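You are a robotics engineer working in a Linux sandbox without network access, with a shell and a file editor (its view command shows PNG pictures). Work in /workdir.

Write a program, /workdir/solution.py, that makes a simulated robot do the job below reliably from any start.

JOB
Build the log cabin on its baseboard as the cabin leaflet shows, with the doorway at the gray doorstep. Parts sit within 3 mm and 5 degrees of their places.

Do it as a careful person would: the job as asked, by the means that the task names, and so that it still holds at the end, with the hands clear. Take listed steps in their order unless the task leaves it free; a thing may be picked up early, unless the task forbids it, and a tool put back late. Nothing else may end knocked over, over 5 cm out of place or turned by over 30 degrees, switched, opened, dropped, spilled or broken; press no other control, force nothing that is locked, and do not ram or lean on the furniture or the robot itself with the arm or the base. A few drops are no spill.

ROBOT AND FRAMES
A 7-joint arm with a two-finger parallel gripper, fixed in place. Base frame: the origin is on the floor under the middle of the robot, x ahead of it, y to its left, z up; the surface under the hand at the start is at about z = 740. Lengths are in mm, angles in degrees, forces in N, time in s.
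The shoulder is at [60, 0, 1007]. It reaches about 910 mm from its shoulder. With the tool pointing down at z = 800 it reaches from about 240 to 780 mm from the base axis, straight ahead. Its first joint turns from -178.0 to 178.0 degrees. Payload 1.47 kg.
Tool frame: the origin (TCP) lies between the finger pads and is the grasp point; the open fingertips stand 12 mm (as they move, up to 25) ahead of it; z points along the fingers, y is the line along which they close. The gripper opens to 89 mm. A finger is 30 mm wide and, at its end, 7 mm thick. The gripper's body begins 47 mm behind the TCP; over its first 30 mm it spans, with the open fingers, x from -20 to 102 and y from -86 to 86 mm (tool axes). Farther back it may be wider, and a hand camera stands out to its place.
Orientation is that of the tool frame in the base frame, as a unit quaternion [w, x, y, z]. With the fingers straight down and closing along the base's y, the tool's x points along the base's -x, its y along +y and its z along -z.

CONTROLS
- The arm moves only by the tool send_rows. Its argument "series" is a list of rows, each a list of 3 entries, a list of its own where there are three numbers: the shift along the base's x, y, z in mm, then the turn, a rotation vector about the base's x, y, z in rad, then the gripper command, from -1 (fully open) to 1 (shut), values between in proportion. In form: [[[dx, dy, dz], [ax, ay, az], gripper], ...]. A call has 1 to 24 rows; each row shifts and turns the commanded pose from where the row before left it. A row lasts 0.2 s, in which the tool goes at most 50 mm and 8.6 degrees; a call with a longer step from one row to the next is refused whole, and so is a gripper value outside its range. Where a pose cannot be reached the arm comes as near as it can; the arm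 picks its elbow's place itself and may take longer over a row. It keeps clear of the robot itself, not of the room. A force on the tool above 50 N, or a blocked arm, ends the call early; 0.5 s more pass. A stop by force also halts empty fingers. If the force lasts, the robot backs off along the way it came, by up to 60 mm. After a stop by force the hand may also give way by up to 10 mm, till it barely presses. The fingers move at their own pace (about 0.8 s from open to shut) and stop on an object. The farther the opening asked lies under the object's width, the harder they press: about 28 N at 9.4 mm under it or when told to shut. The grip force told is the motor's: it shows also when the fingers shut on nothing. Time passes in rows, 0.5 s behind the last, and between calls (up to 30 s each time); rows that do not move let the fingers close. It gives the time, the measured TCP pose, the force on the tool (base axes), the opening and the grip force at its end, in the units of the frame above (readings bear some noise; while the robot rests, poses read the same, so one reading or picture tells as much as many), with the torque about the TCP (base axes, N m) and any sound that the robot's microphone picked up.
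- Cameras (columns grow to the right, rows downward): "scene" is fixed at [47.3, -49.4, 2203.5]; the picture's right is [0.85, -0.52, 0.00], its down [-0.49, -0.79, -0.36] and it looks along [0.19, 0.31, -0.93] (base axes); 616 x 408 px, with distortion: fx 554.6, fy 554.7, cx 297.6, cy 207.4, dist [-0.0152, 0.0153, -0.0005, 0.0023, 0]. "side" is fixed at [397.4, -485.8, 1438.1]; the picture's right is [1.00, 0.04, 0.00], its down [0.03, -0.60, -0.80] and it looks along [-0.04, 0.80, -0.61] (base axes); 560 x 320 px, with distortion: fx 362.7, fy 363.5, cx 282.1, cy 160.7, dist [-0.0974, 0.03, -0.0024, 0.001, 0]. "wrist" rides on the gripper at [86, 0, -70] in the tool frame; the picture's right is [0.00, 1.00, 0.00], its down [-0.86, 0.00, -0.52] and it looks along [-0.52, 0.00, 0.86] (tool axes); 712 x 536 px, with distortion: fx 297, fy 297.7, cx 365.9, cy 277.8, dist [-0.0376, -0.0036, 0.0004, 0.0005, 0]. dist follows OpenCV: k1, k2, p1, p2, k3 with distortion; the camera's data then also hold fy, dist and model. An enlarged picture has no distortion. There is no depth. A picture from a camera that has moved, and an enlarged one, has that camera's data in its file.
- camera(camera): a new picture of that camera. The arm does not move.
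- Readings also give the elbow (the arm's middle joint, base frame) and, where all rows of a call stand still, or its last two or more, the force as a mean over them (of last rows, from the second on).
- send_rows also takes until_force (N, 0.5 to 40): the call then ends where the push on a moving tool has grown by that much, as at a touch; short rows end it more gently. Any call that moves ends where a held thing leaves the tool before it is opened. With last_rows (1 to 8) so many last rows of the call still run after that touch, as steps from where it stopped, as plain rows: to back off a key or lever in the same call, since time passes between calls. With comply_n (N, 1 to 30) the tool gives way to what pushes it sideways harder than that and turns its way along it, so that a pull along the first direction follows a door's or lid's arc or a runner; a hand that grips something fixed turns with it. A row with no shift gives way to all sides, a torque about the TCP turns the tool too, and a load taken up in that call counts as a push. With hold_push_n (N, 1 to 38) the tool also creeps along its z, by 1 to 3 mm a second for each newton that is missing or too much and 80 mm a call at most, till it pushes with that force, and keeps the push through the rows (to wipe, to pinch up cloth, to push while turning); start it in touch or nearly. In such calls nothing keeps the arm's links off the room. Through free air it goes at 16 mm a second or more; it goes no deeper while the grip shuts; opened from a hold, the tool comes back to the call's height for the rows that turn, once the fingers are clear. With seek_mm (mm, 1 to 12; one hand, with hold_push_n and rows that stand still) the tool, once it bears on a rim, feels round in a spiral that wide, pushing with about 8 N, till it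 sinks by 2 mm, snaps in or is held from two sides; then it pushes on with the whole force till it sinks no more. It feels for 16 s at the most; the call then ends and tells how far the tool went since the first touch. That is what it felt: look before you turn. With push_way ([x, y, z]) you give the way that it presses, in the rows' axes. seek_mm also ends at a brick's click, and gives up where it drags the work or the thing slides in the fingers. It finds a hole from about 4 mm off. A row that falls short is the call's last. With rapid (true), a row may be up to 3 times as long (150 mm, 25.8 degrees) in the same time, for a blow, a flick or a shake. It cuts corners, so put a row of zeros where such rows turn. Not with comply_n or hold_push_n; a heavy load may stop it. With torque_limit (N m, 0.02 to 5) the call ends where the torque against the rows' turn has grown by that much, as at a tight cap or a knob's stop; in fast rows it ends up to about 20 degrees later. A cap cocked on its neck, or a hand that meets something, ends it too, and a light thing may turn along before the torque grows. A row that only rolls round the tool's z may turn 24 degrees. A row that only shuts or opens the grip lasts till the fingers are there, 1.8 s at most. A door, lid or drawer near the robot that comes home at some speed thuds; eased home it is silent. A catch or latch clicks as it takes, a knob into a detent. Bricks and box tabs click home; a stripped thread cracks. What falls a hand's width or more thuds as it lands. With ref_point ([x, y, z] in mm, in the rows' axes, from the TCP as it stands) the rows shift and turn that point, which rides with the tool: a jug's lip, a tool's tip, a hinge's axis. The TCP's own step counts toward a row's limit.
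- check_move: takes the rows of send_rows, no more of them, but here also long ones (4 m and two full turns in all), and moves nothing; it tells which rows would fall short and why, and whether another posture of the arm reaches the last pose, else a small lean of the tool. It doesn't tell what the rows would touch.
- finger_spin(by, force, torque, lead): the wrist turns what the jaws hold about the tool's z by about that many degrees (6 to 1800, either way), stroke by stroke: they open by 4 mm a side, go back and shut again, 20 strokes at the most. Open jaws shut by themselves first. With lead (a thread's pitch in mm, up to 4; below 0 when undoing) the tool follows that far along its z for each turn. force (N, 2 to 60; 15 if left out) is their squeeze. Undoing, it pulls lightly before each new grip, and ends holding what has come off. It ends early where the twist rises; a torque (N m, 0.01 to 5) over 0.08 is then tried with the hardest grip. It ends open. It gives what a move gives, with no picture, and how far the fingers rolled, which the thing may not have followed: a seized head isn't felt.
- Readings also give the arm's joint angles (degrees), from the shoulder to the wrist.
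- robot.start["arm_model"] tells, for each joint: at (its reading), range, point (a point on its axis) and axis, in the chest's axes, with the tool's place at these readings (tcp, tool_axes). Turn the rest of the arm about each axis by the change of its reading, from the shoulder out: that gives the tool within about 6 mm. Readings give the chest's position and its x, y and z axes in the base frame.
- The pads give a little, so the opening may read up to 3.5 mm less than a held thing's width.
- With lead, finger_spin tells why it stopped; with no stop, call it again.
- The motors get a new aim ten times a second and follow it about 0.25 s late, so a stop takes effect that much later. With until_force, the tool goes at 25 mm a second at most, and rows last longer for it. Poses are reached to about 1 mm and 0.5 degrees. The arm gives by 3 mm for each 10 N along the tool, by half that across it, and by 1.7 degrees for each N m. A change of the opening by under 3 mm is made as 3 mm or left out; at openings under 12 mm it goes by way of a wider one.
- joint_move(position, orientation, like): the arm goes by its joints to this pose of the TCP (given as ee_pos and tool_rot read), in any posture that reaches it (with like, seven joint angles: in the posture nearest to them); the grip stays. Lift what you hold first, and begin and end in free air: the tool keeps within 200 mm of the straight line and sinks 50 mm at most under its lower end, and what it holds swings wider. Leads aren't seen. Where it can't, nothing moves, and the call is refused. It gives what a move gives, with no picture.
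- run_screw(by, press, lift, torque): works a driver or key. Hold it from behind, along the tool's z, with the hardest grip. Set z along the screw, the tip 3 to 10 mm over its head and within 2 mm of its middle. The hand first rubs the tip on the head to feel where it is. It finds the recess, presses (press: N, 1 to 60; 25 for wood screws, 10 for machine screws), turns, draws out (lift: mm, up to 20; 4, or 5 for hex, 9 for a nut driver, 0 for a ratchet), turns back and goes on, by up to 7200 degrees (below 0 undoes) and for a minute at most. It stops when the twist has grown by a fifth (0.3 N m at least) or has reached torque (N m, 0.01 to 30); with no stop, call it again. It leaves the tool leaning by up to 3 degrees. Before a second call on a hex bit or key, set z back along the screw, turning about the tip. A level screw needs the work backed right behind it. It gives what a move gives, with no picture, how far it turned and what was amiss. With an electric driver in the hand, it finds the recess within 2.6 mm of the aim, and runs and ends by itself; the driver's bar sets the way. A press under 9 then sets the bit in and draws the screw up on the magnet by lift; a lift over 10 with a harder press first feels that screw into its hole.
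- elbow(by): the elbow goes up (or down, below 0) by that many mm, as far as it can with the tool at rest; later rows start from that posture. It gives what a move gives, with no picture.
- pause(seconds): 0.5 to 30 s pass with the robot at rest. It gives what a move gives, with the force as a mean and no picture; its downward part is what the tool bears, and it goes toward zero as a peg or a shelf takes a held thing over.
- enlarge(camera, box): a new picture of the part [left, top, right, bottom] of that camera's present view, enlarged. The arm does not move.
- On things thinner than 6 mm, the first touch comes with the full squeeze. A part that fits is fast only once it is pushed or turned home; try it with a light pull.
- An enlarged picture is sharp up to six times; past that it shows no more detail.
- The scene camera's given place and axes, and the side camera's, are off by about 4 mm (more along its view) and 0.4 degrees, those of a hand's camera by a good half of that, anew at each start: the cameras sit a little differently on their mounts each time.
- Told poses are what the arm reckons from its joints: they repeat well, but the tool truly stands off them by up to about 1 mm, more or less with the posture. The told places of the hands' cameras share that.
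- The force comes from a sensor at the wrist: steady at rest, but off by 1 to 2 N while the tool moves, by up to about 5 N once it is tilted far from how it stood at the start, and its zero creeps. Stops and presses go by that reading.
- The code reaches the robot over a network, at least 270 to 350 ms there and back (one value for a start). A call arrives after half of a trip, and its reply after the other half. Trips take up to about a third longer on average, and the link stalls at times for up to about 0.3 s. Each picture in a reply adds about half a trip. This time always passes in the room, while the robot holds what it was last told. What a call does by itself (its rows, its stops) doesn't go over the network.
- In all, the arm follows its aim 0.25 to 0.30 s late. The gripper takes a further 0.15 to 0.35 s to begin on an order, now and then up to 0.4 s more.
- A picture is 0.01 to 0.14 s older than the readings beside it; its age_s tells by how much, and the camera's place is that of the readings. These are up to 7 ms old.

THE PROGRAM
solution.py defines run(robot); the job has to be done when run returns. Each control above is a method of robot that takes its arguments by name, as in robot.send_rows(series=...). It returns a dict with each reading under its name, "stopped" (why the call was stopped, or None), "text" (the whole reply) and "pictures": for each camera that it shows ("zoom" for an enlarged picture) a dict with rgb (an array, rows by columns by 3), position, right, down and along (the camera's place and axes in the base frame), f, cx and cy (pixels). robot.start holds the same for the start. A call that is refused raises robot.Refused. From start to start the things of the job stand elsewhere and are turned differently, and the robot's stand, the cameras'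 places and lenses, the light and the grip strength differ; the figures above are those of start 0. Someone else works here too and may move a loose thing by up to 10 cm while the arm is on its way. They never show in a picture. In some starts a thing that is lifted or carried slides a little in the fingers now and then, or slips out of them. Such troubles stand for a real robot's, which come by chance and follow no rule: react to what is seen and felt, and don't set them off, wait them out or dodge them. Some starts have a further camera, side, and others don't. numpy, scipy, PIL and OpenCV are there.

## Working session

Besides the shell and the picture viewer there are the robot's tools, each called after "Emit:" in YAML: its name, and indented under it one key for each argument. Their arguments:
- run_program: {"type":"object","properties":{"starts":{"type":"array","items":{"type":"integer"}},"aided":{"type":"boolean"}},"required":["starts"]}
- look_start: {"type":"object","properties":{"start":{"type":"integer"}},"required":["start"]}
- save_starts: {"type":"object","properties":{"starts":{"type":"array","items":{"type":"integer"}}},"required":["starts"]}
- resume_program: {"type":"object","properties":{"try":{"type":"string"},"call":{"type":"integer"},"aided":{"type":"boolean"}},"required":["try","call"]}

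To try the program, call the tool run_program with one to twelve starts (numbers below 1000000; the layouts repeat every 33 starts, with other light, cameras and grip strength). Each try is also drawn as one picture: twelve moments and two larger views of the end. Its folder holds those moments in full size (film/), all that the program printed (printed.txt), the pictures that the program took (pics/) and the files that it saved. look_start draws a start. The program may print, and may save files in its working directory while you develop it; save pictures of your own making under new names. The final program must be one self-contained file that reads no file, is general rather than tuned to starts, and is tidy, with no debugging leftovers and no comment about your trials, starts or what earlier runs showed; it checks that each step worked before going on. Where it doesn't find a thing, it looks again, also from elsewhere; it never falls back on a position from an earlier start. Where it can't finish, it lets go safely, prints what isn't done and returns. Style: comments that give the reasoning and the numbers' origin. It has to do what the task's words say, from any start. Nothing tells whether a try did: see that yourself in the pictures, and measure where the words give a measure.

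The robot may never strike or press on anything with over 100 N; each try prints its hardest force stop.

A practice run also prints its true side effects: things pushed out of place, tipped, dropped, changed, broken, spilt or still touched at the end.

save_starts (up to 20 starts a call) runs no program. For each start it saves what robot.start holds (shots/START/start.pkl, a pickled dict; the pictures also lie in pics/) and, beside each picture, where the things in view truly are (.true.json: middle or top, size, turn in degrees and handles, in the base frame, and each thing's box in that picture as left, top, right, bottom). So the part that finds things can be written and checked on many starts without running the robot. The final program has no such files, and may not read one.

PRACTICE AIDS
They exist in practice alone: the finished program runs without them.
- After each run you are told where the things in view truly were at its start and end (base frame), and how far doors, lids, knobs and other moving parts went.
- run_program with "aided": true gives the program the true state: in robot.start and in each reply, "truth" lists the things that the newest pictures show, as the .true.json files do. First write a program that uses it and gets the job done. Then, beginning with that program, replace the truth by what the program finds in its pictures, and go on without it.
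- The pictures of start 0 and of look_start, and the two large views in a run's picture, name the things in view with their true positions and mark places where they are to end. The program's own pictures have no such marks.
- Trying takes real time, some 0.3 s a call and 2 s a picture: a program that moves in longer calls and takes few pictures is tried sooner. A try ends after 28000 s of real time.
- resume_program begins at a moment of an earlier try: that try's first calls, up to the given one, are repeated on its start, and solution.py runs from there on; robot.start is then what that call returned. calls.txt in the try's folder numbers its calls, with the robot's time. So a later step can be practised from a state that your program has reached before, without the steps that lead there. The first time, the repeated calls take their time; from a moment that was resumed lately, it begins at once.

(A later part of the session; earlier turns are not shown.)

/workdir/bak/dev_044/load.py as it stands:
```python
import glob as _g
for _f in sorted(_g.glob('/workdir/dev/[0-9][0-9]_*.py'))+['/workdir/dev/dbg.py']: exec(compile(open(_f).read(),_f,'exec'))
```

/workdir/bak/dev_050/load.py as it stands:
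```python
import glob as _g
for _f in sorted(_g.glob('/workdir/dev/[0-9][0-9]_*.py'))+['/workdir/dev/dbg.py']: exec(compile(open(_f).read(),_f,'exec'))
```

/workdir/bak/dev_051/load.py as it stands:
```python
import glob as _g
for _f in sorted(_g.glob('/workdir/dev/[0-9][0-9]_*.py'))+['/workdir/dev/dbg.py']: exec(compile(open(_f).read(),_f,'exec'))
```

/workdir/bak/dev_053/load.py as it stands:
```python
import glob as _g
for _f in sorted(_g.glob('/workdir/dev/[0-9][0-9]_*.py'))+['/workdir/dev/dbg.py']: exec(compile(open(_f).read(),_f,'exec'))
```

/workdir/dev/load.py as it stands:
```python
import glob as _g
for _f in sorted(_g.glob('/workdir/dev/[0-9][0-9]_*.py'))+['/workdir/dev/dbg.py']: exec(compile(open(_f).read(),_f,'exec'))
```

```bash
cd /workdir; cat dev/35_world.py
```

```text
# ---------------------------------------------------------------- the table and what lies on it

TABLE = np.array([1280.0, 596.0])  # its sides, measured in the pictures
TABLE_Z = 740.0                    # as the task tells it; a touch makes it exact later
LEAFLET_LEAN = 30.0                # the leaflets lean back by 33 degrees or more
WOOD = ("log", "gable")
CELL = 4.0                         # of the lattice in which fallen parts are sought
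SLIDING = [4, 4, 0.01, 0.01, 0.01, 3]      # the slack of a thing that only slides on the ground


def disc(cells):
    return cv2.getStructuringElement(cv2.MORPH_ELLIPSE, (int(cells) | 1,) * 2)


def blobs(mask, least):
    """The connected parts of a mask that have at least so many cells, largest first."""
    count, labels, stats, _ = cv2.connectedComponentsWithStats(mask.astype(np.uint8))
    order = sorted(range(1, count), key=lambda k: -stats[k, cv2.CC_STAT_AREA])
    return [labels == k for k in order if stats[k, cv2.CC_STAT_AREA] >= least]


class Grid:
    """A level raster of points around the origin of T, on which pictures are laid flat."""

    def __init__(self, T, half_x, half_y, cell):
        x, y = np.meshgrid(np.arange(-half_x, half_x, cell), np.arange(-half_y, half_y, cell))
        self.T, self.cell = T, cell
        self.points = carry(T, np.stack([x, y, 0 * x], -1))

    def share(self, views, paints, hiding=(), spread=0.2):
        """How much each cell looks like one of the paints: a mean of the views, NaN if unseen."""
        total, count = np.zeros((2,) + self.points.shape[:2])
        for view in views:
            pixels = view.project(self.points)[0]
            seen = view.sees(self.points) & (view.sample(pixels, view.covered(hiding)) == 0)
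            rgb = view.sample(pixels)[seen]
            tints = tint(rgb) - view.cast
            total[seen] += np.max([likeness(paint, tints, spread) for paint in paints], axis=0)
            count[seen] += 1
        return total / np.where(count > 0, count, np.nan)

    def footprint(self, bodies, spare=0.0):
        mask = np.zeros(self.points.shape[:2], np.uint8)
        back = inv(self.T)
        for body in bodies:
            cells = (carry(back, body.points) - carry(back, self.points[0, 0]))[:, :2] / self.cell
            cv2.fillConvexPoly(mask, cv2.convexHull(cells.round().astype(np.int32)), 1)
        return cv2.dilate(mask, disc(2 * spare / self.cell)) > 0

    def rectangles(self, inside, around, sides, yaws):
        """Scores and frames, best first, of rectangles with one map in and another round them."""
        inner = (sides / self.cell).round().astype(int)
        outer, size = inner + 8, inside.shape[::-1]
        best, best_yaw = np.zeros((2,) + inside.shape)
        for yaw in yaws:
            M = cv2.getRotationMatrix2D(np.array(size) / 2, yaw, 1)
            sums = [cv2.boxFilter(cv2.warpAffine(image, M, size), -1, tuple(window),
                                  normalize=False, borderType=cv2.BORDER_CONSTANT)
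                    for image, window in ((inside, inner), (around, outer), (around, inner))]
            score = sums[0] / inner.prod() + (sums[1] - sums[2]) / (outer.prod() - inner.prod())
            score = cv2.warpAffine(score, M, size, flags=cv2.WARP_INVERSE_MAP)
            best, best_yaw = np.maximum(best, score), np.where(score > best, yaw, best_yaw)
        while True:
            cell = np.unravel_index(best.argmax(), best.shape)
            yaw = heading(self.T[:3, 0]) + best_yaw[cell]
            yield best[cell], shift(*self.points[cell]) @ turn(z=yaw)
            best[np.linalg.norm(self.points - self.points[cell], axis=2) < min(sides) - 10] = 0


def find_table(views):
    """The table's frame (x to the right, y away from the robot), or None."""
    grid = Grid(shift(z=TABLE_Z), 1400, 1400, 6.0)
    blue = (grid.share(views, ["table"], spread=0.14) > 0.8).astype(np.uint8)
    patches = blobs(cv2.morphologyEx(blue, cv2.MORPH_OPEN, disc(5)), 250)
    if not patches:
        return None
    cells = grid.points[np.any(patches, axis=0)]
    # The leaflets hide much of the back. The front edge is where most blue cells line up foremost.
    yaws = bearing(cells.mean(0)) + np.arange(-60, 60, 0.25)
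    depths = np.array([cells @ level(yaw) for yaw in yaws])
    depths -= np.percentile(depths, 0.1, axis=1, keepdims=True)
    T = turn(z=yaws[np.clip(15 - depths, 0, 10).sum(1).argmax()] - 90)
    low, high = np.percentile(carry(inv(T), cells), [0.1, 99.9], axis=0)
    if (high - low)[0] < 0.7 * TABLE[0] or (high - low)[1] > 1.2 * TABLE[1]:
        return None
    return T @ shift((low[0] + high[0]) / 2, low[1] - 3 + TABLE[1] / 2, TABLE_Z)


def base_guesses(views, table):
    """The two poses of the baseboard that fit the best green rectangle."""
    grid = Grid(table @ shift(z=BASE_H), *TABLE / 2, 3.0)
    green = np.nan_to_num(grid.share(views, ["base"]))
    slab = SHAPES["base"].corners[0]
    _, T = next(grid.rectangles(green, -green, np.ptp(slab, axis=0)[:2], np.arange(0.0, 180, 2)))
    return [T @ turn(z=yaw) @ shift(y=-slab[:, 1].mean()) for yaw in (0, 180)]


def find_base(views, table):
    tries = [Body("base", T) for T in base_guesses(views, table)]
    for body in tries:
        fit([body], views, [6, 6, 4, 0.1, 0.1, 3], reach=(8, 4, 2))
    best = max(tries, key=lambda body: body.match)
    return best if best.match > 0.4 else None


def lying_poses(kind, step):
    """The ways in which a part can rest, with x along it, on ground at z = 0 or by a step in it."""
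    if kind == "slat":
        return [shift(z=SLAT_H / 2), shift(z=SLAT_H / 2 + RAIL_H)]
    if kind == "gable":
        # It stands, lies flat, or leans on something.
        return [shift(z=LOG_H / 2)] + [shift(y=-side * 4, z=z) @ turn(x=-side * tilt) for side in
                                       (-1, 1) for z, tilt in ((GABLE_W / 2, 90), (18, 60))]
    poses = [shift(z=LOG_H / 2), shift(z=LOG_W / 2) @ turn(x=90)]
    poses += [shift(z=LOG_H / 2) @ turn(x=roll) for roll in (-45, 45) if step]
    return poses + [turn(z=180) @ T for T in poses] if kind == "door" else poses


def best_bars(share, cell, kinds):
    """For each kind, the score, cell and angle of the bar that fits best into a map."""
    size = int(np.hypot(*share.shape)) + 2
    found = {kind: (-1.0,) for kind in kinds}
    for angle in np.arange(0.0, 180.0, 3.0):
        M = cv2.getRotationMatrix2D((share.shape[1] / 2, share.shape[0] / 2), angle, 1)
        M[:, 2] += (size - np.array(share.shape[::-1])) / 2
        turned = cv2.warpAffine(share.astype(np.float32), M, (size, size))

        def mean(length, width, along=0.0, across=0.0):
            window = int(length / cell) | 1, int(width / cell) | 1
            blurred = cv2.blur(turned, window, borderType=cv2.BORDER_CONSTANT)
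            return np.roll(blurred, (round(across / cell), round(along / cell)), (0, 1))

        for kind in kinds:
            length, width = (SHAPES[kind].high - SHAPES[kind].low)[:2]
            # The bar is full, also near both its ends, and the paint stops at its ends and sides.
            inside = np.minimum(*(mean(14, width - 4, s * (length / 2 - 9)) for s in (-1, 1)))
            beyond = np.maximum(*(mean(6, width - 4, s * (length / 2 + 8)) for s in (-1, 1)))
            beside = sum(mean(length, 4, 0, s * (width / 2 + 7)) for s in (-1, 1))
            score = 0.6 * mean(length - 4, width - 2) + 0.4 * inside - 0.35 * beyond - 0.15 * beside
            spot = np.unravel_index(score.argmax(), score.shape)
            if score[spot] > found[kind][0]:
                found[kind] = score[spot], cv2.invertAffineTransform(M) @ [*spot[::-1], 1], angle
    return found


def likely_poses(cells, votes, shape):
    """Poses in which a part covers the most votes: of many random tries, the best ones breed.

    Pictures from above leave a tall heap of votes over and under a part, into which it would
    also fit on end. So each of its axes gets its turn as the most upright one.
    """
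    seeds = np.flatnonzero(votes >= 2)
    random = np.random.default_rng(0)
    inner = random.choice(shape.core, 120)
    weights = votes.flat[seeds] ** 3
    for axis in range(3) if len(seeds) >= 20 else ():
        turns = Rotation.from_quat(random.normal(size=(12000, 4)))
        turns = turns[abs(turns.as_matrix()[:, 2]).argmax(1) == axis]
        turns = Rotation.concatenate([turns] * 3)
        places = (cells.reshape(-1, 3)[random.choice(seeds, len(turns), p=weights / weights.sum())]
                  - turns.apply(random.choice(inner, len(turns))))
        for spread in 8 * 0.85 ** np.arange(14):
            points = places[:, None] + inner @ turns.as_matrix().transpose(0, 2, 1)
            index = np.moveaxis((points - cells[0, 0, 0]) / CELL, -1, 0)
            order = np.argsort(-map_coordinates(votes, index, order=1, cval=-3).mean(1))
            best = frame(turns[order[0]].as_matrix(), places[order[0]])
            parents = order[:150].repeat(20)
            noise = random.normal(0, spread, (len(parents), 6)) * [2, 0.6, 0.6, 1.5, 0.8, 0.8]
            places = places[parents] + turns[parents].apply(noise[:, :3])
            turns = turns[parents] * Rotation.from_rotvec(noise[:, 3:], degrees=True)
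        yield best


class World:
    """What is known of the things on the table."""

    def __init__(self, views, table, base):
        self.table, self.base = table.copy(), base
        self.table[2, 3] = base.T[2, 3] - BASE_H
        self.placed, self.loose, self.rails = [], [], []
        self.misses = []                       # tool poses at which a grip has failed
        self.grid = Grid(self.table @ shift(z=4), *TABLE / 2 - 12, 3.0)
        self.boards = self._find_boards(views, self.grid)
        self.lumps = self._find_lumps(views, self.grid)

    def _find_boards(self, views, grid):
        """A board is a pale rectangle of known size with the table's blue round it."""
        pale = np.nan_to_num(grid.share(views, ("board", "slat") + WOOD, spread=0.15))
        blue = np.nan_to_num(grid.share(views, ["table"]))
        pale[grid.footprint([self.base])] = -1
        boards = []
        sides = np.ptp(SHAPES["board"].points, axis=0)[:2]
        for score, T in grid.rectangles(pale - blue, blue, sides, np.arange(-20.0, 20.1, 2.0)):
            if score < 0.8:
                return boards
            boards.append(Body("board", shift(z=-4) @ T))
            fit(boards[-1:], views, SLIDING, [self.base], reach=(8, 4, 2))

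    def _find_lumps(self, views, grid):
        """Whatever else hides the table: the leaflets and the cloth. They get a leaflet's slope."""
        other = (grid.share(views, ["table"], spread=0.14) < 0.15) & (grid.share(views, WOOD) < 0.4)
        other = (other & ~grid.footprint(self.boards + [self.base], 12)).astype(np.uint8)
        # Shadows are thin and go; the brown prints on a leaflet are holes and get filled.
        other = cv2.morphologyEx(other, cv2.MORPH_OPEN, disc(3))
        for patch in blobs(other, 3000 / grid.cell ** 2):
            outlines = cv2.findContours(patch.astype(np.uint8), cv2.RETR_EXTERNAL,
                                        cv2.CHAIN_APPROX_SIMPLE)[0]
            cv2.drawContours(other, outlines, -1, 1, cv2.FILLED)
        other = cv2.morphologyEx(other, cv2.MORPH_CLOSE, disc(5))
        other = cv2.dilate(cv2.morphologyEx(other, cv2.MORPH_OPEN, disc(7)), disc(3))
        lumps = []
        for patch in blobs(other, 3000 / grid.cell ** 2):
            cells = carry(inv(self.table), grid.points[patch])[:, :2].astype(np.float32)
            rim = cv2.approxPolyDP(cv2.convexHull(cells), 4.0, True)[:, 0]
            if len(rim) > 2:
                corners = [(x, y + z * math.tan(math.radians(LEAFLET_LEAN)), z)
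                           for x, y in rim for z in (0, 300)]
                lumps.append(Body("lump", self.table, Shape([("table", corners)])))
        return lumps

    @property
    def cabin(self):
        return [self.base] + self.placed

    @property
    def obstacles(self):
        return self.cabin + self.loose + self.lumps + self.rails

    @property
    def vacant(self):
        return [seat for seat in SEATS if all(body.seat is not seat for body in self.placed)]

    @property
    def wanted(self):
        return collections.Counter(seat.kind for seat in self.vacant)

    @property
    def missing(self):
        return self.wanted - collections.Counter(body.kind for body in self.loose)

    @property
    def surplus(self):
        return collections.Counter(body.kind for body in self.loose) - self.wanted

    @property
    def cabin_lost(self):
        return self.base.match < 0.25

    @property
    def topmost(self):
        """The built-in parts that no other holds down."""
        return [body for body in self.placed if body.kind == "slat"
                or all(other.T[2, 3] < body.T[2, 3] + 1 for other in self.touching(body))]

    def touching(self, body):
        points = carry(body.T, body.shape.at)
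        return [other for other in self.placed if other.distance(points).min() < 1]

    def drift_under(self, seat):
        """How far the parts that cross under a seat were seen to be off their own seats."""
        drifts = [body.drift for body in self.touching(Body(seat.kind, self.base.T @ seat.T))
                  if abs(seat.T[:3, 0] @ body.seat.T[:3, 0]) < 0.5]
        return np.mean(drifts or [np.zeros(3)], axis=0)

    def move_cabin(self, T):
        """Puts the baseboard at T, with all that is built on it."""
        change = T @ inv(self.base.T)
        for body in self.cabin:
            body.T = change @ body.T

    def infer_rails(self):
        """The rails look like the board under them, but the slats on them tell their place."""
        for body in self.loose:
            ground = self.ground(body.middle[None])[0]
            if body.kind == "slat" and abs(body.low[2] - ground - RAIL_H) < 1:
                self.rails.append(Body("rails", shift(*body.middle[:2], ground)
                                       @ turn(z=heading(body.T[:3, 1]))))

    def tightened(self):
        """The same with the lumps 15 mm farther back, which uses up what they have to spare."""
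        world = copy.copy(self)
        world.lumps = [Body("lump", lump.T @ shift(y=15), lump.shape) for lump in self.lumps]
        return world

    def unseat(self, body):
        self.placed.remove(body)
        self.loose.append(body)
        return body

    def on_base(self, body):
        slab = self.base.shape.corners[0]
        local = carry(inv(self.base.T), body.middle)[:2]
        return ((local > slab.min(0)[:2]) & (local < slab.max(0)[:2])).all()

    def behind_cabin(self, point):
        x, y, _ = carry(inv(self.base.T), point)
        return abs(x) < self.base.shape.high[0] and 0 < y < 220

    @property
    def strays(self):
        """The loose parts on the baseboard, and needed ones behind it, which walls would hem in."""
        return [body for body in self.loose if self.on_base(body)
                or self.behind_cabin(body.middle) and body.kind not in self.surplus]

    def raised(self, body):
        """Does the part lie on others? A board's edge or a rail lifts it by 9 mm at most."""
        under = body.middle[2] - abs(body.resting[:3, 2]) @ body.size / 2
        return under > self.ground(body.middle[None])[0] + 11

    def on_table(self, points, margin):
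        return (abs(carry(inv(self.table), points)[..., :2]) < TABLE / 2 - margin).all()

    def ground(self, points):
        """The height of the table, a board or the baseboard under each point."""
        heights = np.full(len(points), self.table[2, 3])
        for body in self.boards + [self.base]:
            slab = body.shape.corners[0]
            local = carry(inv(body.T), points)[:, :2]
            over = ((local > slab.min(0)[:2]) & (local < slab.max(0)[:2])).all(1)
            heights[over] = body.T[2, 3] + slab[:, 2].max()
        return heights

    def clearance(self, points, skip=(), enough=15.0):
        """The least distance of the points from the table and all that is on it, up to `enough`."""
        low, high = points.min(0), points.max(0)
        least = min(enough, low[2] - self.table[2, 3])
        bodies = [body for body in self.boards + self.obstacles if body not in skip]
        lows, highs = np.array([(body.low, body.high) for body in bodies]).transpose(1, 0, 2)
        for k in np.flatnonzero(((low < highs + least) & (high > lows - least)).all(1)):
            if least < 0:
                break
            near = ((points > lows[k] - least) & (points < highs[k] + least)).all(1)
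            least = bodies[k].distance(points[near]).min(initial=least)
        return least

    def has_room(self, points, gap, but):
        """Are the points that far from all but the ground and that one part?"""
        return all(body.distance(points).min() > gap for body in self.obstacles
                   if body is not but and body.distance(points[:1])[0] < 250)

    def room_round(self, body):
        """How far the part's points are, on average, from the things that could hinder a grip."""
        points = carry(body.T, body.shape.at[::8])
        others = [other for other in self.obstacles if other is not body]
        return np.min([other.distance(points) for other in others], axis=0).clip(0, 60).mean()

    def discover(self, views, middle=None):
        """Adds the unknown parts that the views show, on the whole table or around a point."""
        # The pictures agree best at the height of the parts' tops.
        grid = Grid(self.table @ shift(z=16), *TABLE / 2 + 30, 2.0) if middle is None else \
            Grid(shift(*middle[:2], self.table[2, 3] + 16), 220, 220, 2.0)
        # Paint that runs out of the pictures could be taken for a shorter part.
        seen = np.any([view.sees(grid.points) for view in views], axis=0).astype(np.uint8)
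        rim = cv2.erode(seen, disc(5), borderValue=0) == 0
        new = []
        for paints in (("slat",), WOOD):
            kinds = [kind for kind in self.wanted if SHAPES[kind].paints[0] in paints]
            share = np.nan_to_num(grid.share(views, paints, self.placed + self.loose))
            share[grid.footprint(self.loose + self.placed, 3) | self._off_limits(grid)] = 0
            done = np.zeros(share.shape, bool)
            while kinds:
                patches = blobs((share > 0.45) & ~done, 450 / grid.cell ** 2)
                if not patches:
                    break
                whole = not rim[patches[0]].any()
                body = whole and self._explain(views, grid, share, patches[0], kinds)
                if body and self.admit(body):
                    new.append(body)
                    share[grid.footprint([body], 4)] = 0
                else:
                    done |= patches[0]
        return [body for body in new if body in self.loose]

    def admit(self, body):
        """Adds the part, unless it lies inside one that shows more of its outline."""
        # Two logs that run right through each other share 4000 cubic mm.
        inside = [other for other in self.loose + self.placed
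                  if other.near(body, 0) and body.overlap(other) > 2000]
        if any(other in self.placed or other.match * other.size[0] > body.match * body.size[0]
               for other in inside):
            return False
        self.loose = [other for other in self.loose if other not in inside] + [body]
        return True

    def _off_limits(self, grid):
        """Cells with prints or sills, which have the parts' colours."""
        flat = grid.points.copy()
        flat[..., 2] = self.table[2, 3] + 20
        local = carry(inv(self.base.T), flat)
        sills = (abs(local[..., 0]) < 100) & (abs(abs(local[..., 1]) - BAY_Y) < 12)
        away = (abs(carry(inv(self.table), flat)[..., :2]) > TABLE / 2 + [-18, 60]).any(-1)
        return np.any([sills, away] + [lump.distance(flat) < 0 for lump in self.lumps], axis=0)

    def _explain(self, views, grid, share, patch, kinds):
        """The part that best explains a patch of paint, or None."""
        rows, columns = np.nonzero(patch)
        top, left = max(rows.min() - 10, 0), max(columns.min() - 10, 0)
        near = share * (cv2.dilate(patch.astype(np.uint8), disc(12 / grid.cell)) > 0)
        bars = best_bars(near[top:rows.max() + 10, left:columns.max() + 10], grid.cell, kinds)
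        good = max(0.25, max(bar[0] for bar in bars.values()) - 0.15)
        tries = []
        for kind, (score, cell, angle) in bars.items():
            if score < good:
                continue
            middle = grid.points[0, 0] + grid.T[:3, :2] @ (grid.cell * (cell + [left, top]))
            bar = shift(*middle[:2]) @ turn(z=heading(grid.T[:3, 0]) + angle)
            half = SHAPES[kind].high[0] - 5
            ends = self.ground(carry(bar, [[-half, 0, 0], [0, 0, 0], [half, 0, 0]]))
            if ends[1] < ends.max():                           # it leans over a board's edge
                bar = bar @ shift(z=ends[::2].mean()) @ turn(
                    y=math.degrees((ends[0] - ends[2]) / (2 * half)))
            else:
                bar = bar @ shift(z=ends[1])
            close = [view for view in views if view.sees(bar[:3, 3], 20)]
            step = np.ptp(self.ground(carry(bar, [[0, -16, 0], [0, 16, 0]]))) > 0
            for pose in lying_poses(kind, step):
                body = Body(kind, bar @ pose)
                flat = self.refit(body, close, reach=(8, 4, 2))
                # A short part, tilted, also fits a piece of a long one, but leaves paint over.
                covers = grid.footprint([body], 3)[patch].mean()
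                tries.append((body.match + 0.3 * score + 0.4 * covers + 0.08 * flat, body))
        best = max(tries, key=lambda item: item[0], default=(0, None))[1]
        return best if best and best.match > 0.4 else None

    def refit(self, body, views, reach=(4, 2, 1.5)):
        """Fits a part's pose. Tells whether it lies flat on the ground, and if so puts it there."""
        roll = {"gable": 15, "slat": 3}.get(body.kind, 0.3)   # a log's roll hardly shows
        others = self.cabin + self.loose
        fit([body], views, [5, 5, 5, roll, 6, 6], others, reach)
        lying = body.T @ body.resting
        flat = shift(*lying[:3, 3]) @ turn(z=heading(lying[:3, 0])) @ inv(body.resting)
        points = carry(flat, body.shape.points)
        under = self.ground(body.middle[None])[0]
        if lying[2, 2] < 0.99 or abs(lying[2, 0]) > 0.06 or self.ground(points).max() > under:
            return False
        for height in (under, under + RAIL_H) if body.kind == "slat" else (under,):
            if abs(points[:, 2].min() - height) < 4:
                body.T, free = shift(z=height - points[:, 2].min()) @ flat, body.match
                fit([body], views, SLIDING, others, reach[-2:], shift(*body.middle))
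                # The arm's errors can put the height off by 2 mm, so the free fit counts too.
                body.match = max(body.match, (body.match + free) / 2)
                return True
        return False

    def revise(self, views, middle):
        """Checks the parts that the views show in full, and adds new ones around a point."""
        for board in self.boards:
            fit([board], views, [3, 3, 0.01, 0.01, 0.01, 0.5], self.cabin + self.loose, (8, 4, 1.5))
        for body in list(self.loose):
            showing = [view for view in views if view.sees(body.points).all()]
            if len(showing) > 1:
                self.refit(body, showing)
                if body.match < 0.4:
                    self.loose.remove(body)
        return self.discover(views, middle)

    def relocate(self, views):
        """Finds the cabin anew, wherever it has been moved, in pictures of the whole table."""
        tries = []
        for T in [self.base.T] + base_guesses(views, self.table):
            self.move_cabin(T)
            fit(self.cabin, views, SLIDING, reach=(8, 4, 2))
            tries.append((self.base.match, self.base.T))
        # The old place wins a tie, as a roof may hide the doorstep that tells front from back.
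        self.base.match, T = max(tries, key=lambda item: item[0] + 0.1 * (item is tries[0]))
        self.move_cabin(T)

    def start_afresh(self, views):
        """Finds the cabin, the boards and the loose parts anew."""
        self.relocate(views)
        self.boards = max(self._find_boards(views, self.grid), self.boards, key=len)
        self.loose = []
        self.discover(views)

    def search(self, views, kind):
        """Adds a part that lies in any pose, as one that has fallen on the cabin or on others."""
        cells, votes = self._votes(views, SHAPES[kind].paints[0])
        tries = [Body(kind, self.table @ T) for T in likely_poses(cells, votes, SHAPES[kind])]
        for body in tries:
            close = [view for view in views if view.sees(body.middle, 20)]
            fit([body], close, [8, 8, 8, 12, 8, 8], self.cabin + self.loose, (8, 4, 2))
        for body in sorted(tries, key=lambda body: -body.match)[:2]:
            if self.confirm(body, [view for view in views if view.sees(body.middle, 20)]):
                return

    def confirm(self, body, views):
        """Fits a fallen part, whose roll or ends may have been mistaken; adds it if it shows."""
        along, across = body.T[:3, 0], unit(np.cross(UP, body.T[:3, 0]))
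        weight = body.shape.weight
        unrolled = frame(np.c_[along, across, np.cross(along, across)], carry(body.T, weight))
        starts = [unrolled @ turn(z=flip) @ turn(x=roll) @ shift(*-weight)
                  for roll in range(0, 360 if body.kind == "gable" else 180, 30)
                  for flip in ((0, 180) if body.kind == "door" else (0,))]
        others, tries = self.cabin + self.loose, []
        for body.T in [body.T] + starts:
            fit([body], views, [6, 6, 6, 10, 5, 5], others, (8, 4, 2))
            # A pose is unlikely if it runs into the cabin or, by more than a fit errs, the ground.
            core = carry(body.T, body.shape.core)
            shared = 8.0 * (core[:, 2] < self.ground(core) - 2.5).sum() + sum(
                body.overlap(other) for other in self.cabin if other.near(body, 0))
            # A wrong roll can fit three of the four long edges in two pictures, but leaves paint
            # over. Where the pictures hardly tell, a part is likeliest to be upright, as it fell.
            tries.append((body.match - 2 * body.spill - 1e-4 * shared + 0.05 * body.T[2, 2] ** 2,
                          body.T))
        body.T = max(tries, key=lambda item: item[0])[1]
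        fit_along(body, views, [5, 5, 5, 5, 5, 5], others, None)
        self.refit(body, views)
        return body.match > 0.35 and self.admit(body)

    def _votes(self, views, paint):
        """Cells over the table, in its frame, and how much the pictures speak for a part in each.

        A picture votes for a cell where it shows the paint and no known thing explains that, and
        against it where it shows something else and no known thing may be hiding the cell.
        """
        cells = np.stack(np.meshgrid(np.arange(-TABLE[0] / 2, TABLE[0] / 2, CELL),
                                     np.arange(-TABLE[1] / 2 - 40, TABLE[1] / 4, CELL),
                                     np.arange(-CELL / 2, 170, CELL), indexing="ij"), -1)
        points = carry(self.table, cells.reshape(-1, 3))
        votes = np.zeros(len(points))
        known = self.cabin + self.loose
        for view in views:
            rgb = cv2.GaussianBlur(view.rgb, (0, 0), 1.0)
            tints = tint(rgb) - view.cast
            like = likeness(paint, tints) > 0.35
            unsure = like | (rgb.max(2) < 40) | (view.covered(known, 1.5, WOOD + ("slat",)) > 0)
            # The two woods can be told apart only in good light.
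            alike = [other for other in WOOD if paint in WOOD and other != paint]
            distinct = (rgb.max(2) > 60) & np.all([likeness(o, tints) < 0.2 for o in alike], axis=0)
            fresh = like & (view.covered(known, 2.5, [paint]) == 0) & (
                distinct | (view.covered(known, 2.5, alike) == 0))
            seen = view.sees(points)
            column, row = view.project(points[seen])[0].round().astype(int).T
            votes[seen] += np.where(fresh, 1.0, np.where(unsure, 0.0, -1.5))[row, column]
        hopeful = np.flatnonzero(votes > -1)
        for body in self.boards + self.obstacles:
            votes[hopeful[body.distance(points[hopeful]) < -1]] = -3
        votes[points[:, 2] < self.table[2, 3]] = -3
        return cells, votes.clip(-3).reshape(cells.shape[:3])
```

```bash
cd /workdir; cat tmp/ex.py; cat dev/res.sh; ls runs/053_start118 | tail -40; tail -80 runs/053_start118/log.txt | cut -c1-220
```

```text
exec(open('/workdir/dev/load.py').read())
def looks(run,a,b):
    return [int(l.split()[0]) for l in open('/workdir/runs/%s/calls.txt'%run) if l.strip().endswith('enlarge') and a<int(l.split()[0])<=b]
def case(run,n):
    S=pickle.load(open('/workdir/runs/%s/s%04d.pkl'%(run,n),'rb')); w=world_of(S)
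    return S,w
def views_of(run,S,ns):
    return [View(loadpic(picfile(run,k)),S['asked'] if S['asked']>5 else 0,S['mount'],S['cast']) for k in ns]
#!/bin/bash
# usage: res.sh runs/NNN_startS call [extra files] -> solution.py that resumes from the saved state
cd /workdir; f=$(printf "%s/s%04d.pkl" $1 $2); shift; shift
echo "RESUME='$(base64 -w0 $f)'" > tmp/resume.py; dev/mk.sh dev/zz_debug.py tmp/resume.py "$@"
o0669.jpg
o0672.jpg
o0726.jpg
o0729.jpg
pics
printed.txt
s0060.pkl
s0092.pkl
s0122.pkl
s0154.pkl
s0180.pkl
s0210.pkl
s0242.pkl
s0278.pkl
s0310.pkl
s0344.pkl
s0378.pkl
s0417.pkl
s0450.pkl
s0480.pkl
s0513.pkl
s0539.pkl
s0574.pkl
s0609.pkl
s0641.pkl
s0672.pkl
s0722.pkl
s0729.pkl
s0744.pkl
s0760.pkl
s0776.pkl
s0836.pkl
s0896.pkl
s0959.pkl
s1018.pkl
s1078.pkl
s1140.pkl
s1204.pkl
s1263.pkl
solution.py
641 == right gable of course 7 off 0.19 [ 0.2 -0.5 -0.2 -0.   0.1 -0.1] m 0.62 t 1112
641 fetch lower back roof slat
647  examine slat [393.1 189.6 760.1] yaw 135.7 pitch -0.0 roll -0.0 m 0.54
656  pick slat [393.3 189.3 760.1] yaw 135.5 pitch 0.0 roll -0.0 m 0.75 hold [-12.   0.  23.] lean 0 open 52.6 -> 32.8
659  line_up dhold [-0.18, 0.07, -0.18, -0.0, 0.29, 0.07] m 0.71 dbase [-0.4, 0.02, -0.11] m 0.70
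   h 0.6 False
672 == lower back roof slat off 0.31 [ 0.1 -0.   0.5  1.5  0.2  0.2] m 0.74 t 1164
672 fetch lower front roof slat
678  examine slat [433.  230.2 760.1] yaw 135.7 pitch -0.0 roll -0.0 m 0.59
687  pick slat [433.  230.  760.1] yaw 135.5 pitch -0.0 roll -0.0 m 0.73 hold [-12.   0.  23.] lean 0 open 44.6 -> 32.8
   ! 688 send_rows stopped in row 14: the held thing left the tool; the commanded pose is now the measured one [0.2, -0.4, 0.7]
   SLIP at [357.2 333.4 883.8] t 1193.6 since grip 6.9 opening 0.0
TROUBLE With 3 parts to go: stopped in row 14: the held thing left the tool; the commanded pose is now the measured one.
689  stock: missing {'slat': 1} surplus {}
722  stock done: missing {} surplus {} []
722 fetch lower front roof slat
729 == lower back roof slat off 0.32 [0.  0.2 0.4 1.6 0.2 0.2] m 0.73 t 1256
729 fetch lower front roof slat
735  examine slat [355.8 318.5 749.6] yaw 45.5 pitch 0.1 roll -21.5 m 0.67
744  shove [443.7 401.8 774.2] [381.3 338.4 774.2]
744 fetch lower front roof slat
751  examine slat [335.4 305.1 751.9] yaw 45.2 pitch 0.3 roll 151.0 m 0.59
760  shove [426.6 385.2 775.3] [378.  336.2 775.3]
760 fetch lower front roof slat
767  examine slat [313.2 282.6 748.6] yaw 45.3 pitch 0.2 roll 162.8 m 0.59
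776  drag [313.2 282.6 784.9] [290.  263.5 784.9] 
776 fetch lower front roof slat
782  examine slat [290.8 260.1 748.8] yaw 45.4 pitch 0.3 roll 162.7 m 0.73
TROUBLE With 3 parts to go: the roof slat can't be gripped.
783  stock: missing {} surplus {}
836  stock done: missing {} surplus {} []
836 fetch lower front roof slat
842  examine slat [291.1 260.2 748.4] yaw 45.4 pitch 0.2 roll -17.2 m 0.73
TROUBLE With 3 parts to go: the roof slat can't be gripped.
843  stock: missing {} surplus {}
   unwind 887 [17.5, 23.0, 70.7, 84.9, -21.7, 87.4, 14.9] [70.7, 10.5, 2.5, 85.4, -0.6, 84.1, 0.3] clock: 1542.8
ee_pos: [215.9, 506.2, 1080.1]
tool_rot: [0.00
896  stock done: missing {} surplus {} []
896 fetch lower front roof slat
903  examine slat [291.1 260.  748.2] yaw 45.4 pitch 0.2 roll -17.1 m 0.73
TROUBLE With 3 parts to go: the roof slat can't be gripped.
904  stock: missing {} surplus {}
959  stock done: missing {} surplus {} []
959 fetch lower front roof slat
965  examine slat [291.  260.2 748.7] yaw 45.4 pitch 0.2 roll -17.1 m 0.73
TROUBLE With 3 parts to go: the roof slat can't be gripped.
966  stock: missing {} surplus {}
1018  stock done: missing {} surplus {} []
1018 fetch lower front roof slat
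1025  examine slat [291.1 260.  748.6] yaw 45.4 pitch 0.3 roll -17.2 m 0.72
TROUBLE With 3 parts to go: the roof slat can't be gripped.
1026  stock: missing {} surplus {}
1078  stock done: missing {} surplus {} []
1078 fetch lower front roof slat
1084  examine slat [291.  260.1 748.6] yaw 45.4 pitch 0.3 roll -17.2 m 0.72
TROUBLE With 3 parts to go: the roof slat can't be gripped.
1085  stock: missing {} surplus {}
   unwind 1131 [20.3, 20.0, 65.2, 85.2, -18.1, 86.1, 12.2] [70.6, 10.6, 2.5, 85.3, -0.4, 84.2, 0.2] clock: 1942.5
ee_pos: [216.3, 506.4, 1080.7]
tool_rot: [-0.0
1140  stock done: missing {} surplus {} []
1140 fetch lower front roof slat
1148  examine slat [291.1 260.1 748.5] yaw 45.4 pitch 0.2 roll -17.1 m 0.73
TROUBLE With 3 parts to go: the roof slat can't be gripped.
1149  stock: missing {} surplus {}
   unwind 1195 [-69.5, -13.6, 136.5, 85.6, 9.0, 84.4, -6.0] [70.0, 10.5, 3.4, 85.6, -0.9, 83.9, 0.5] clock: 2050.7
ee_pos: [215.5, 506.1, 1079.9]
tool_rot: [0.00
1204  stock done: missing {} surplus {} []
1204 fetch lower front roof slat
1211  examine slat [291.  260.3 748.8] yaw 45.4 pitch 0.2 roll -17.1 m 0.72
TROUBLE With 3 parts to go: the roof slat can't be gripped.
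1212  stock: missing {} surplus {}
1263  stock done: missing {} surplus {} []
1263 fetch lower front roof slat
1270  examine slat [290.8 260.3 748.3] yaw 45.4 pitch 0.2 roll -17.2 m 0.73
TROUBLE With 3 parts to go: the roof slat can't be gripped.
PRINT Not done: the lower front roof slat isn't in; the upper back roof slat isn't in; the upper front roof slat isn't in.
END
```

```bash
cd /workdir; cat tmp/p.py; grep -n enlarge runs/053_start118/calls.txt | awk '$1+0>0' | sed -n 1,400p | awk -F: '{print $2}' | awk '$1>=729 && $1<=783' ; ls runs/053_start118/o07*; cat dev/20_shapes.py | sed -n 1,211p
```

```text
# p.py run cols scale call-numbers -> tmp/a.png
import sys,subprocess
exec(open('/workdir/dev/load.py').read())
subprocess.run(['python3','/workdir/tmp/m.py',sys.argv[2],sys.argv[3]]+[picfile(sys.argv[1],int(n)) for n in sys.argv[4:]])
729 1256.8 s enlarge
732 1261.4 s enlarge
735 1265.6 s enlarge
747 1296.4 s enlarge
751 1302.0 s enlarge
763 1331.5 s enlarge
767 1337.5 s enlarge
779 1368.2 s enlarge
782 1372.3 s enlarge
runs/053_start118/o0726.jpg
runs/053_start118/o0729.jpg
# ---------------------------------------------------------------- the parts
# All sizes were measured in enlarged pictures of the parts. A part's x runs
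# along it and its z points up when it stands as in the cabin.

LOG_W, LOG_H = 14.4, 19.5          # section of a log
LOG_ROUND = 3.4                    # radius of the section's corners
CHAMFER = 0.8                      # on the ends and on the notches' shoulders
NOTCH_W, NOTCH_D = 15.8, LOG_H / 4
BAY_X, BAY_Y = 76.0, 38.0          # the walls' middles on the baseboard
BASE_H = 21.2                      # the baseboard's thickness
GABLE_L, GABLE_W, GABLE_H = 134.0, 14.4, 51.2
EAVE_X, EAVE_Z = 58.3, 17.3        # the corner where a gable's slope meets its lip
SLOPE = 30.0
BOARD_H = 9.0                      # the two boards on which the parts are laid out
RAIL_H, RAIL_X = 8.0, 65.0         # the two square rails under the slats, and where they cross them
SLAT_L, SLAT_W, SLAT_H = 200.0, 32.6, 6.0


class Shape:
    """A rigid thing made of convex pieces, each given as (paint, corners)."""

    def __init__(self, pieces):
        self.paints = [paint for paint, _ in pieces]
        self.corners = [np.array(c, float) for _, c in pieces]
        self.points = np.vstack(self.corners)
        self.low, self.high = self.points.min(0), self.points.max(0)
        hulls = [ConvexHull(c) for c in self.corners]
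        self.planes = [np.unique(h.equations.round(5), axis=0) for h in hulls]
        # For keeping clear of it, pieces that lie in one row count as one solid.
        lanes = {}
        for paint, corners in zip(self.paints, self.corners):
            lanes.setdefault((paint, round(corners[:, 1].mean())), []).extend(corners)
        self.solids = [np.unique(ConvexHull(c).equations.round(5), axis=0) for c in lanes.values()]
        rows = [row for k, hull in enumerate(hulls) for row in self._edge_samples(k, hull)]
        self.at, self.tangent, self.side_a, self.side_b, self.span, self.piece = (
            np.array(column) for column in zip(*rows))

    def contains(self, points):
        return np.any([(points @ planes[:, :3].T + planes[:, 3]).max(1) < 0
                       for planes in self.planes], axis=0)

    def core(self):
        """Points that fill the shape, one for each 8 cubic mm."""
        lines = [np.arange(a + 1 + (b - a) % 2 / 2, b, 2.0) for a, b in zip(self.low, self.high)]
        points = np.stack(np.meshgrid(*lines), -1).reshape(-1, 3)
        return points[self.contains(points)]

    @property
    def weight(self):
        """The middle of its weight."""
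        return self.core.mean(0)

    def _edge_samples(self, k, hull, step=2.5):
        for face, (corners, neighbours) in enumerate(zip(hull.simplices, hull.neighbors)):
            for opposite, other in enumerate(neighbours):
                a, b = hull.equations[face, :3], hull.equations[other, :3]
                if other < face or a @ b > 0.9999:
                    continue
                p, q = hull.points[np.delete(corners, opposite)]
                length = np.linalg.norm(q - p)
                count = max(1, round(length / step))
                for point in p + np.outer((np.arange(count) + 0.5) / count, q - p):
                    # Where two pieces of one paint join, the picture shows no edge.
                    if not any((planes[:, :3] @ point + planes[:, 3]).max() < 0.02
                               for j, planes in enumerate(self.planes)
                               if j != k and self.paints[j] == self.paints[k]):
                        yield point, (q - p) / length, a, b, length / count, k


def box(x0, x1, y0, y1, z0, z1):
    return list(itertools.product((x0, x1), (y0, y1), (z0, z1)))


def log_section(inset=0.0):
    arc = np.radians([0, 30, 60, 90])
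    return [(sy * (LOG_W / 2 - LOG_ROUND + (LOG_ROUND - inset) * math.cos(a)),
             sz * (LOG_H / 2 - LOG_ROUND + (LOG_ROUND - inset) * math.sin(a)))
            for sy in (-1, 1) for sz in (-1, 1) for a in arc]


def log_pieces(length, notches, y=0.0, sill=False):
    """A log; a sill is a log's upper half."""
    floor = 0.0 if sill else -LOG_H
    cuts = [-length / 2] + [n + s * NOTCH_W / 2 for n in notches for s in (-1, 1)] + [length / 2]
    pieces = [[(x, y + sy, max(sz, floor))
               for x, inset in ((a, CHAMFER), (a + CHAMFER, 0), (b - CHAMFER, 0), (b, CHAMFER))
               for sy, sz in log_section(inset)] for a, b in zip(cuts[::2], cuts[1::2])]
    neck = NOTCH_W / 2 + CHAMFER
    pieces += [box(n - neck, n + neck, y - LOG_W / 2, y + LOG_W / 2, max(-NOTCH_D, floor), NOTCH_D)
               for n in notches]
    return [("log", corners) for corners in pieces]


def gable_pieces():
    """The origin lies half a log's height over the foot, as for the logs."""
    inner, outer, end = BAY_Y - NOTCH_W / 2, BAY_Y + NOTCH_W / 2, GABLE_L / 2
    outlines = [[(-EAVE_X, NOTCH_D), (EAVE_X, NOTCH_D), (EAVE_X, EAVE_Z), (0, GABLE_H),
                 (-EAVE_X, EAVE_Z)], [(-inner, 0), (inner, 0), (inner, NOTCH_D), (-inner, NOTCH_D)]]
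    for s in (-1, 1):
        lip = [(EAVE_X, 0), (end, 0), (end, 19.4), (61.3, 22.0), (EAVE_X, EAVE_Z)]
        foot = [(outer, 0), (EAVE_X, 0), (EAVE_X, NOTCH_D), (outer, NOTCH_D)]
        outlines += [[(s * x, z) for x, z in outline] for outline in (lip, foot)]
    return [("gable", [(x, s * GABLE_W / 2, z - LOG_H / 2) for x, z in outline for s in (-1, 1)])
            for outline in outlines]


SHAPES = {
    "long": Shape(log_pieces(190.0, (-BAY_X, BAY_X))),
    "end": Shape(log_pieces(114.0, (-BAY_Y, BAY_Y))),
    "door": Shape(log_pieces(75.0, (18.5,))),        # its notch is at the +x end
    "gable": Shape(gable_pieces()),
    "slat": Shape([("slat", box(-SLAT_L / 2, SLAT_L / 2, -SLAT_W / 2, SLAT_W / 2,
                                -SLAT_H / 2, SLAT_H / 2))]),
    # The rails' stretch under one slat; the slats are laid out 57 mm apart.
    "rails": Shape([("board", box(-29, 29, y - RAIL_H / 2, y + RAIL_H / 2, 0, RAIL_H))
                    for y in (-RAIL_X, RAIL_X)]),
    "board": Shape([("board", box(-145, 145, -159.5, 159.5, 0, BOARD_H))]),
    # The baseboard's origin lies between its two sills; the doorstep is toward -y.
    "base": Shape([("base", box(-121.8, 121.8, -91.8, 75.6, -BASE_H, -1.5)
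                    + box(-118.8, 118.8, -88.8, 72.6, -BASE_H, 0)),
                   ("step", box(-21.2, 21.2, -71.2, -48.8, 0, 5.7))]
                  + log_pieces(190.0, (-BAY_X, BAY_X), -BAY_Y, sill=True)
                  + log_pieces(190.0, (-BAY_X, BAY_X), BAY_Y, sill=True)),
}
NAMES = {"long": "long log", "end": "end log", "door": "doorway log", "gable": "gable",
         "slat": "roof slat"}


class Body:
    """A thing of some kind and its pose in the base frame."""

    def __init__(self, kind, T, shape=None):
        self.kind, self.shape, self.T = kind, shape or SHAPES[kind], T
        self.aloft = False         # in the hand it casts no shadow on its own outline
        self.match = 0.0           # share of its outline that the last fit found in the pictures
        self.spill = 0.0           # share of it beyond which the pictures still show its paint
        self.seat = None           # its place in the cabin, once it is built in
        self.drift = np.zeros(3)   # how far it was seen off that, in the baseboard's axes
        self.error = 0.0           # the same, as a share of the tolerance

    @property
    def T(self):
        return self._T

    @T.setter
    def T(self, T):
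        self._T, self.points = T, carry(T, self.shape.points)
        self.low, self.high = self.points.min(0), self.points.max(0)

    @property
    def name(self):
        return NAMES[self.kind]

    @property
    def middle(self):
        return carry(self.T, (self.shape.low + self.shape.high) / 2)

    @property
    def size(self):
        return self.shape.high - self.shape.low

    @property
    def resting(self):
        """The quarter turns about x that bring the body's z nearest to upright."""
        return max((turn(x=angle) for angle in (0, 90, 180, 270)), key=lambda Q: (self.T @ Q)[2, 2])

    @property
    def upright(self):
        return abs(self.resting[2, 2]) > 0.5

    def near(self, other, gap):
        """A rough test: may the two be within that gap?"""
        spans = np.linalg.norm(self.size) + np.linalg.norm(other.size)
        return np.linalg.norm(self.middle - other.middle) < spans / 2 + gap

    def overlap(self, other):
        """The volume that the two bodies would have to share."""
        return 8.0 * other.shape.contains(carry(inv(other.T) @ self.T, self.shape.core)).sum()

    def distance(self, points):
        """How far each point lies outside the body, at the least; below 0 inside."""
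        local = carry(inv(self.T), points)
        found = np.maximum(local - self.shape.high, self.shape.low - local).max(-1)
        close = found < 25
        found[close] = np.min([(local[close] @ planes[:, :3].T + planes[:, 3]).max(-1, initial=-99)
                               for planes in self.shape.solids], axis=0)
        return found

    def hits(self, eye, targets, short=0.3):
        """For each target, the piece (or -1) that the sight line meets `short` mm before it."""
        back = inv(self.T)
        eye, targets = carry(back, eye), carry(back, targets)
        rays = targets - eye
        ends = 1 - short / np.linalg.norm(rays, axis=1)
        first, found = ends.copy(), np.full(len(targets), -1)
        with np.errstate(divide="ignore", invalid="ignore"):
            cuts = (np.array([self.shape.low, self.shape.high])[:, None] - eye) / rays
            near = np.flatnonzero(cuts.min(0).max(1) < np.minimum(cuts.max(0).min(1), ends))
            for k, planes in enumerate(self.shape.planes if len(near) else ()):
                # The pieces are shrunk a little, or an edge would hide itself.
                gap = planes[:, :3] @ eye + planes[:, 3] + 0.08
                rate = rays[near] @ planes[:, :3].T
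                cut = -gap / rate
                enter = np.where(rate < 0, cut, 0).max(1)
                leave = np.where(rate >= 0, cut, np.inf).min(1)
                met = (enter < leave) & (enter < first[near])
                first[near[met]], found[near[met]] = enter[met], k
        return found
```

```bash
cd /workdir; python3 tmp/p.py 053_start118 2 0.6 732 735 779 782; ls runs/053_start118/*.png
```

```text
runs/053_start118/film.png
```

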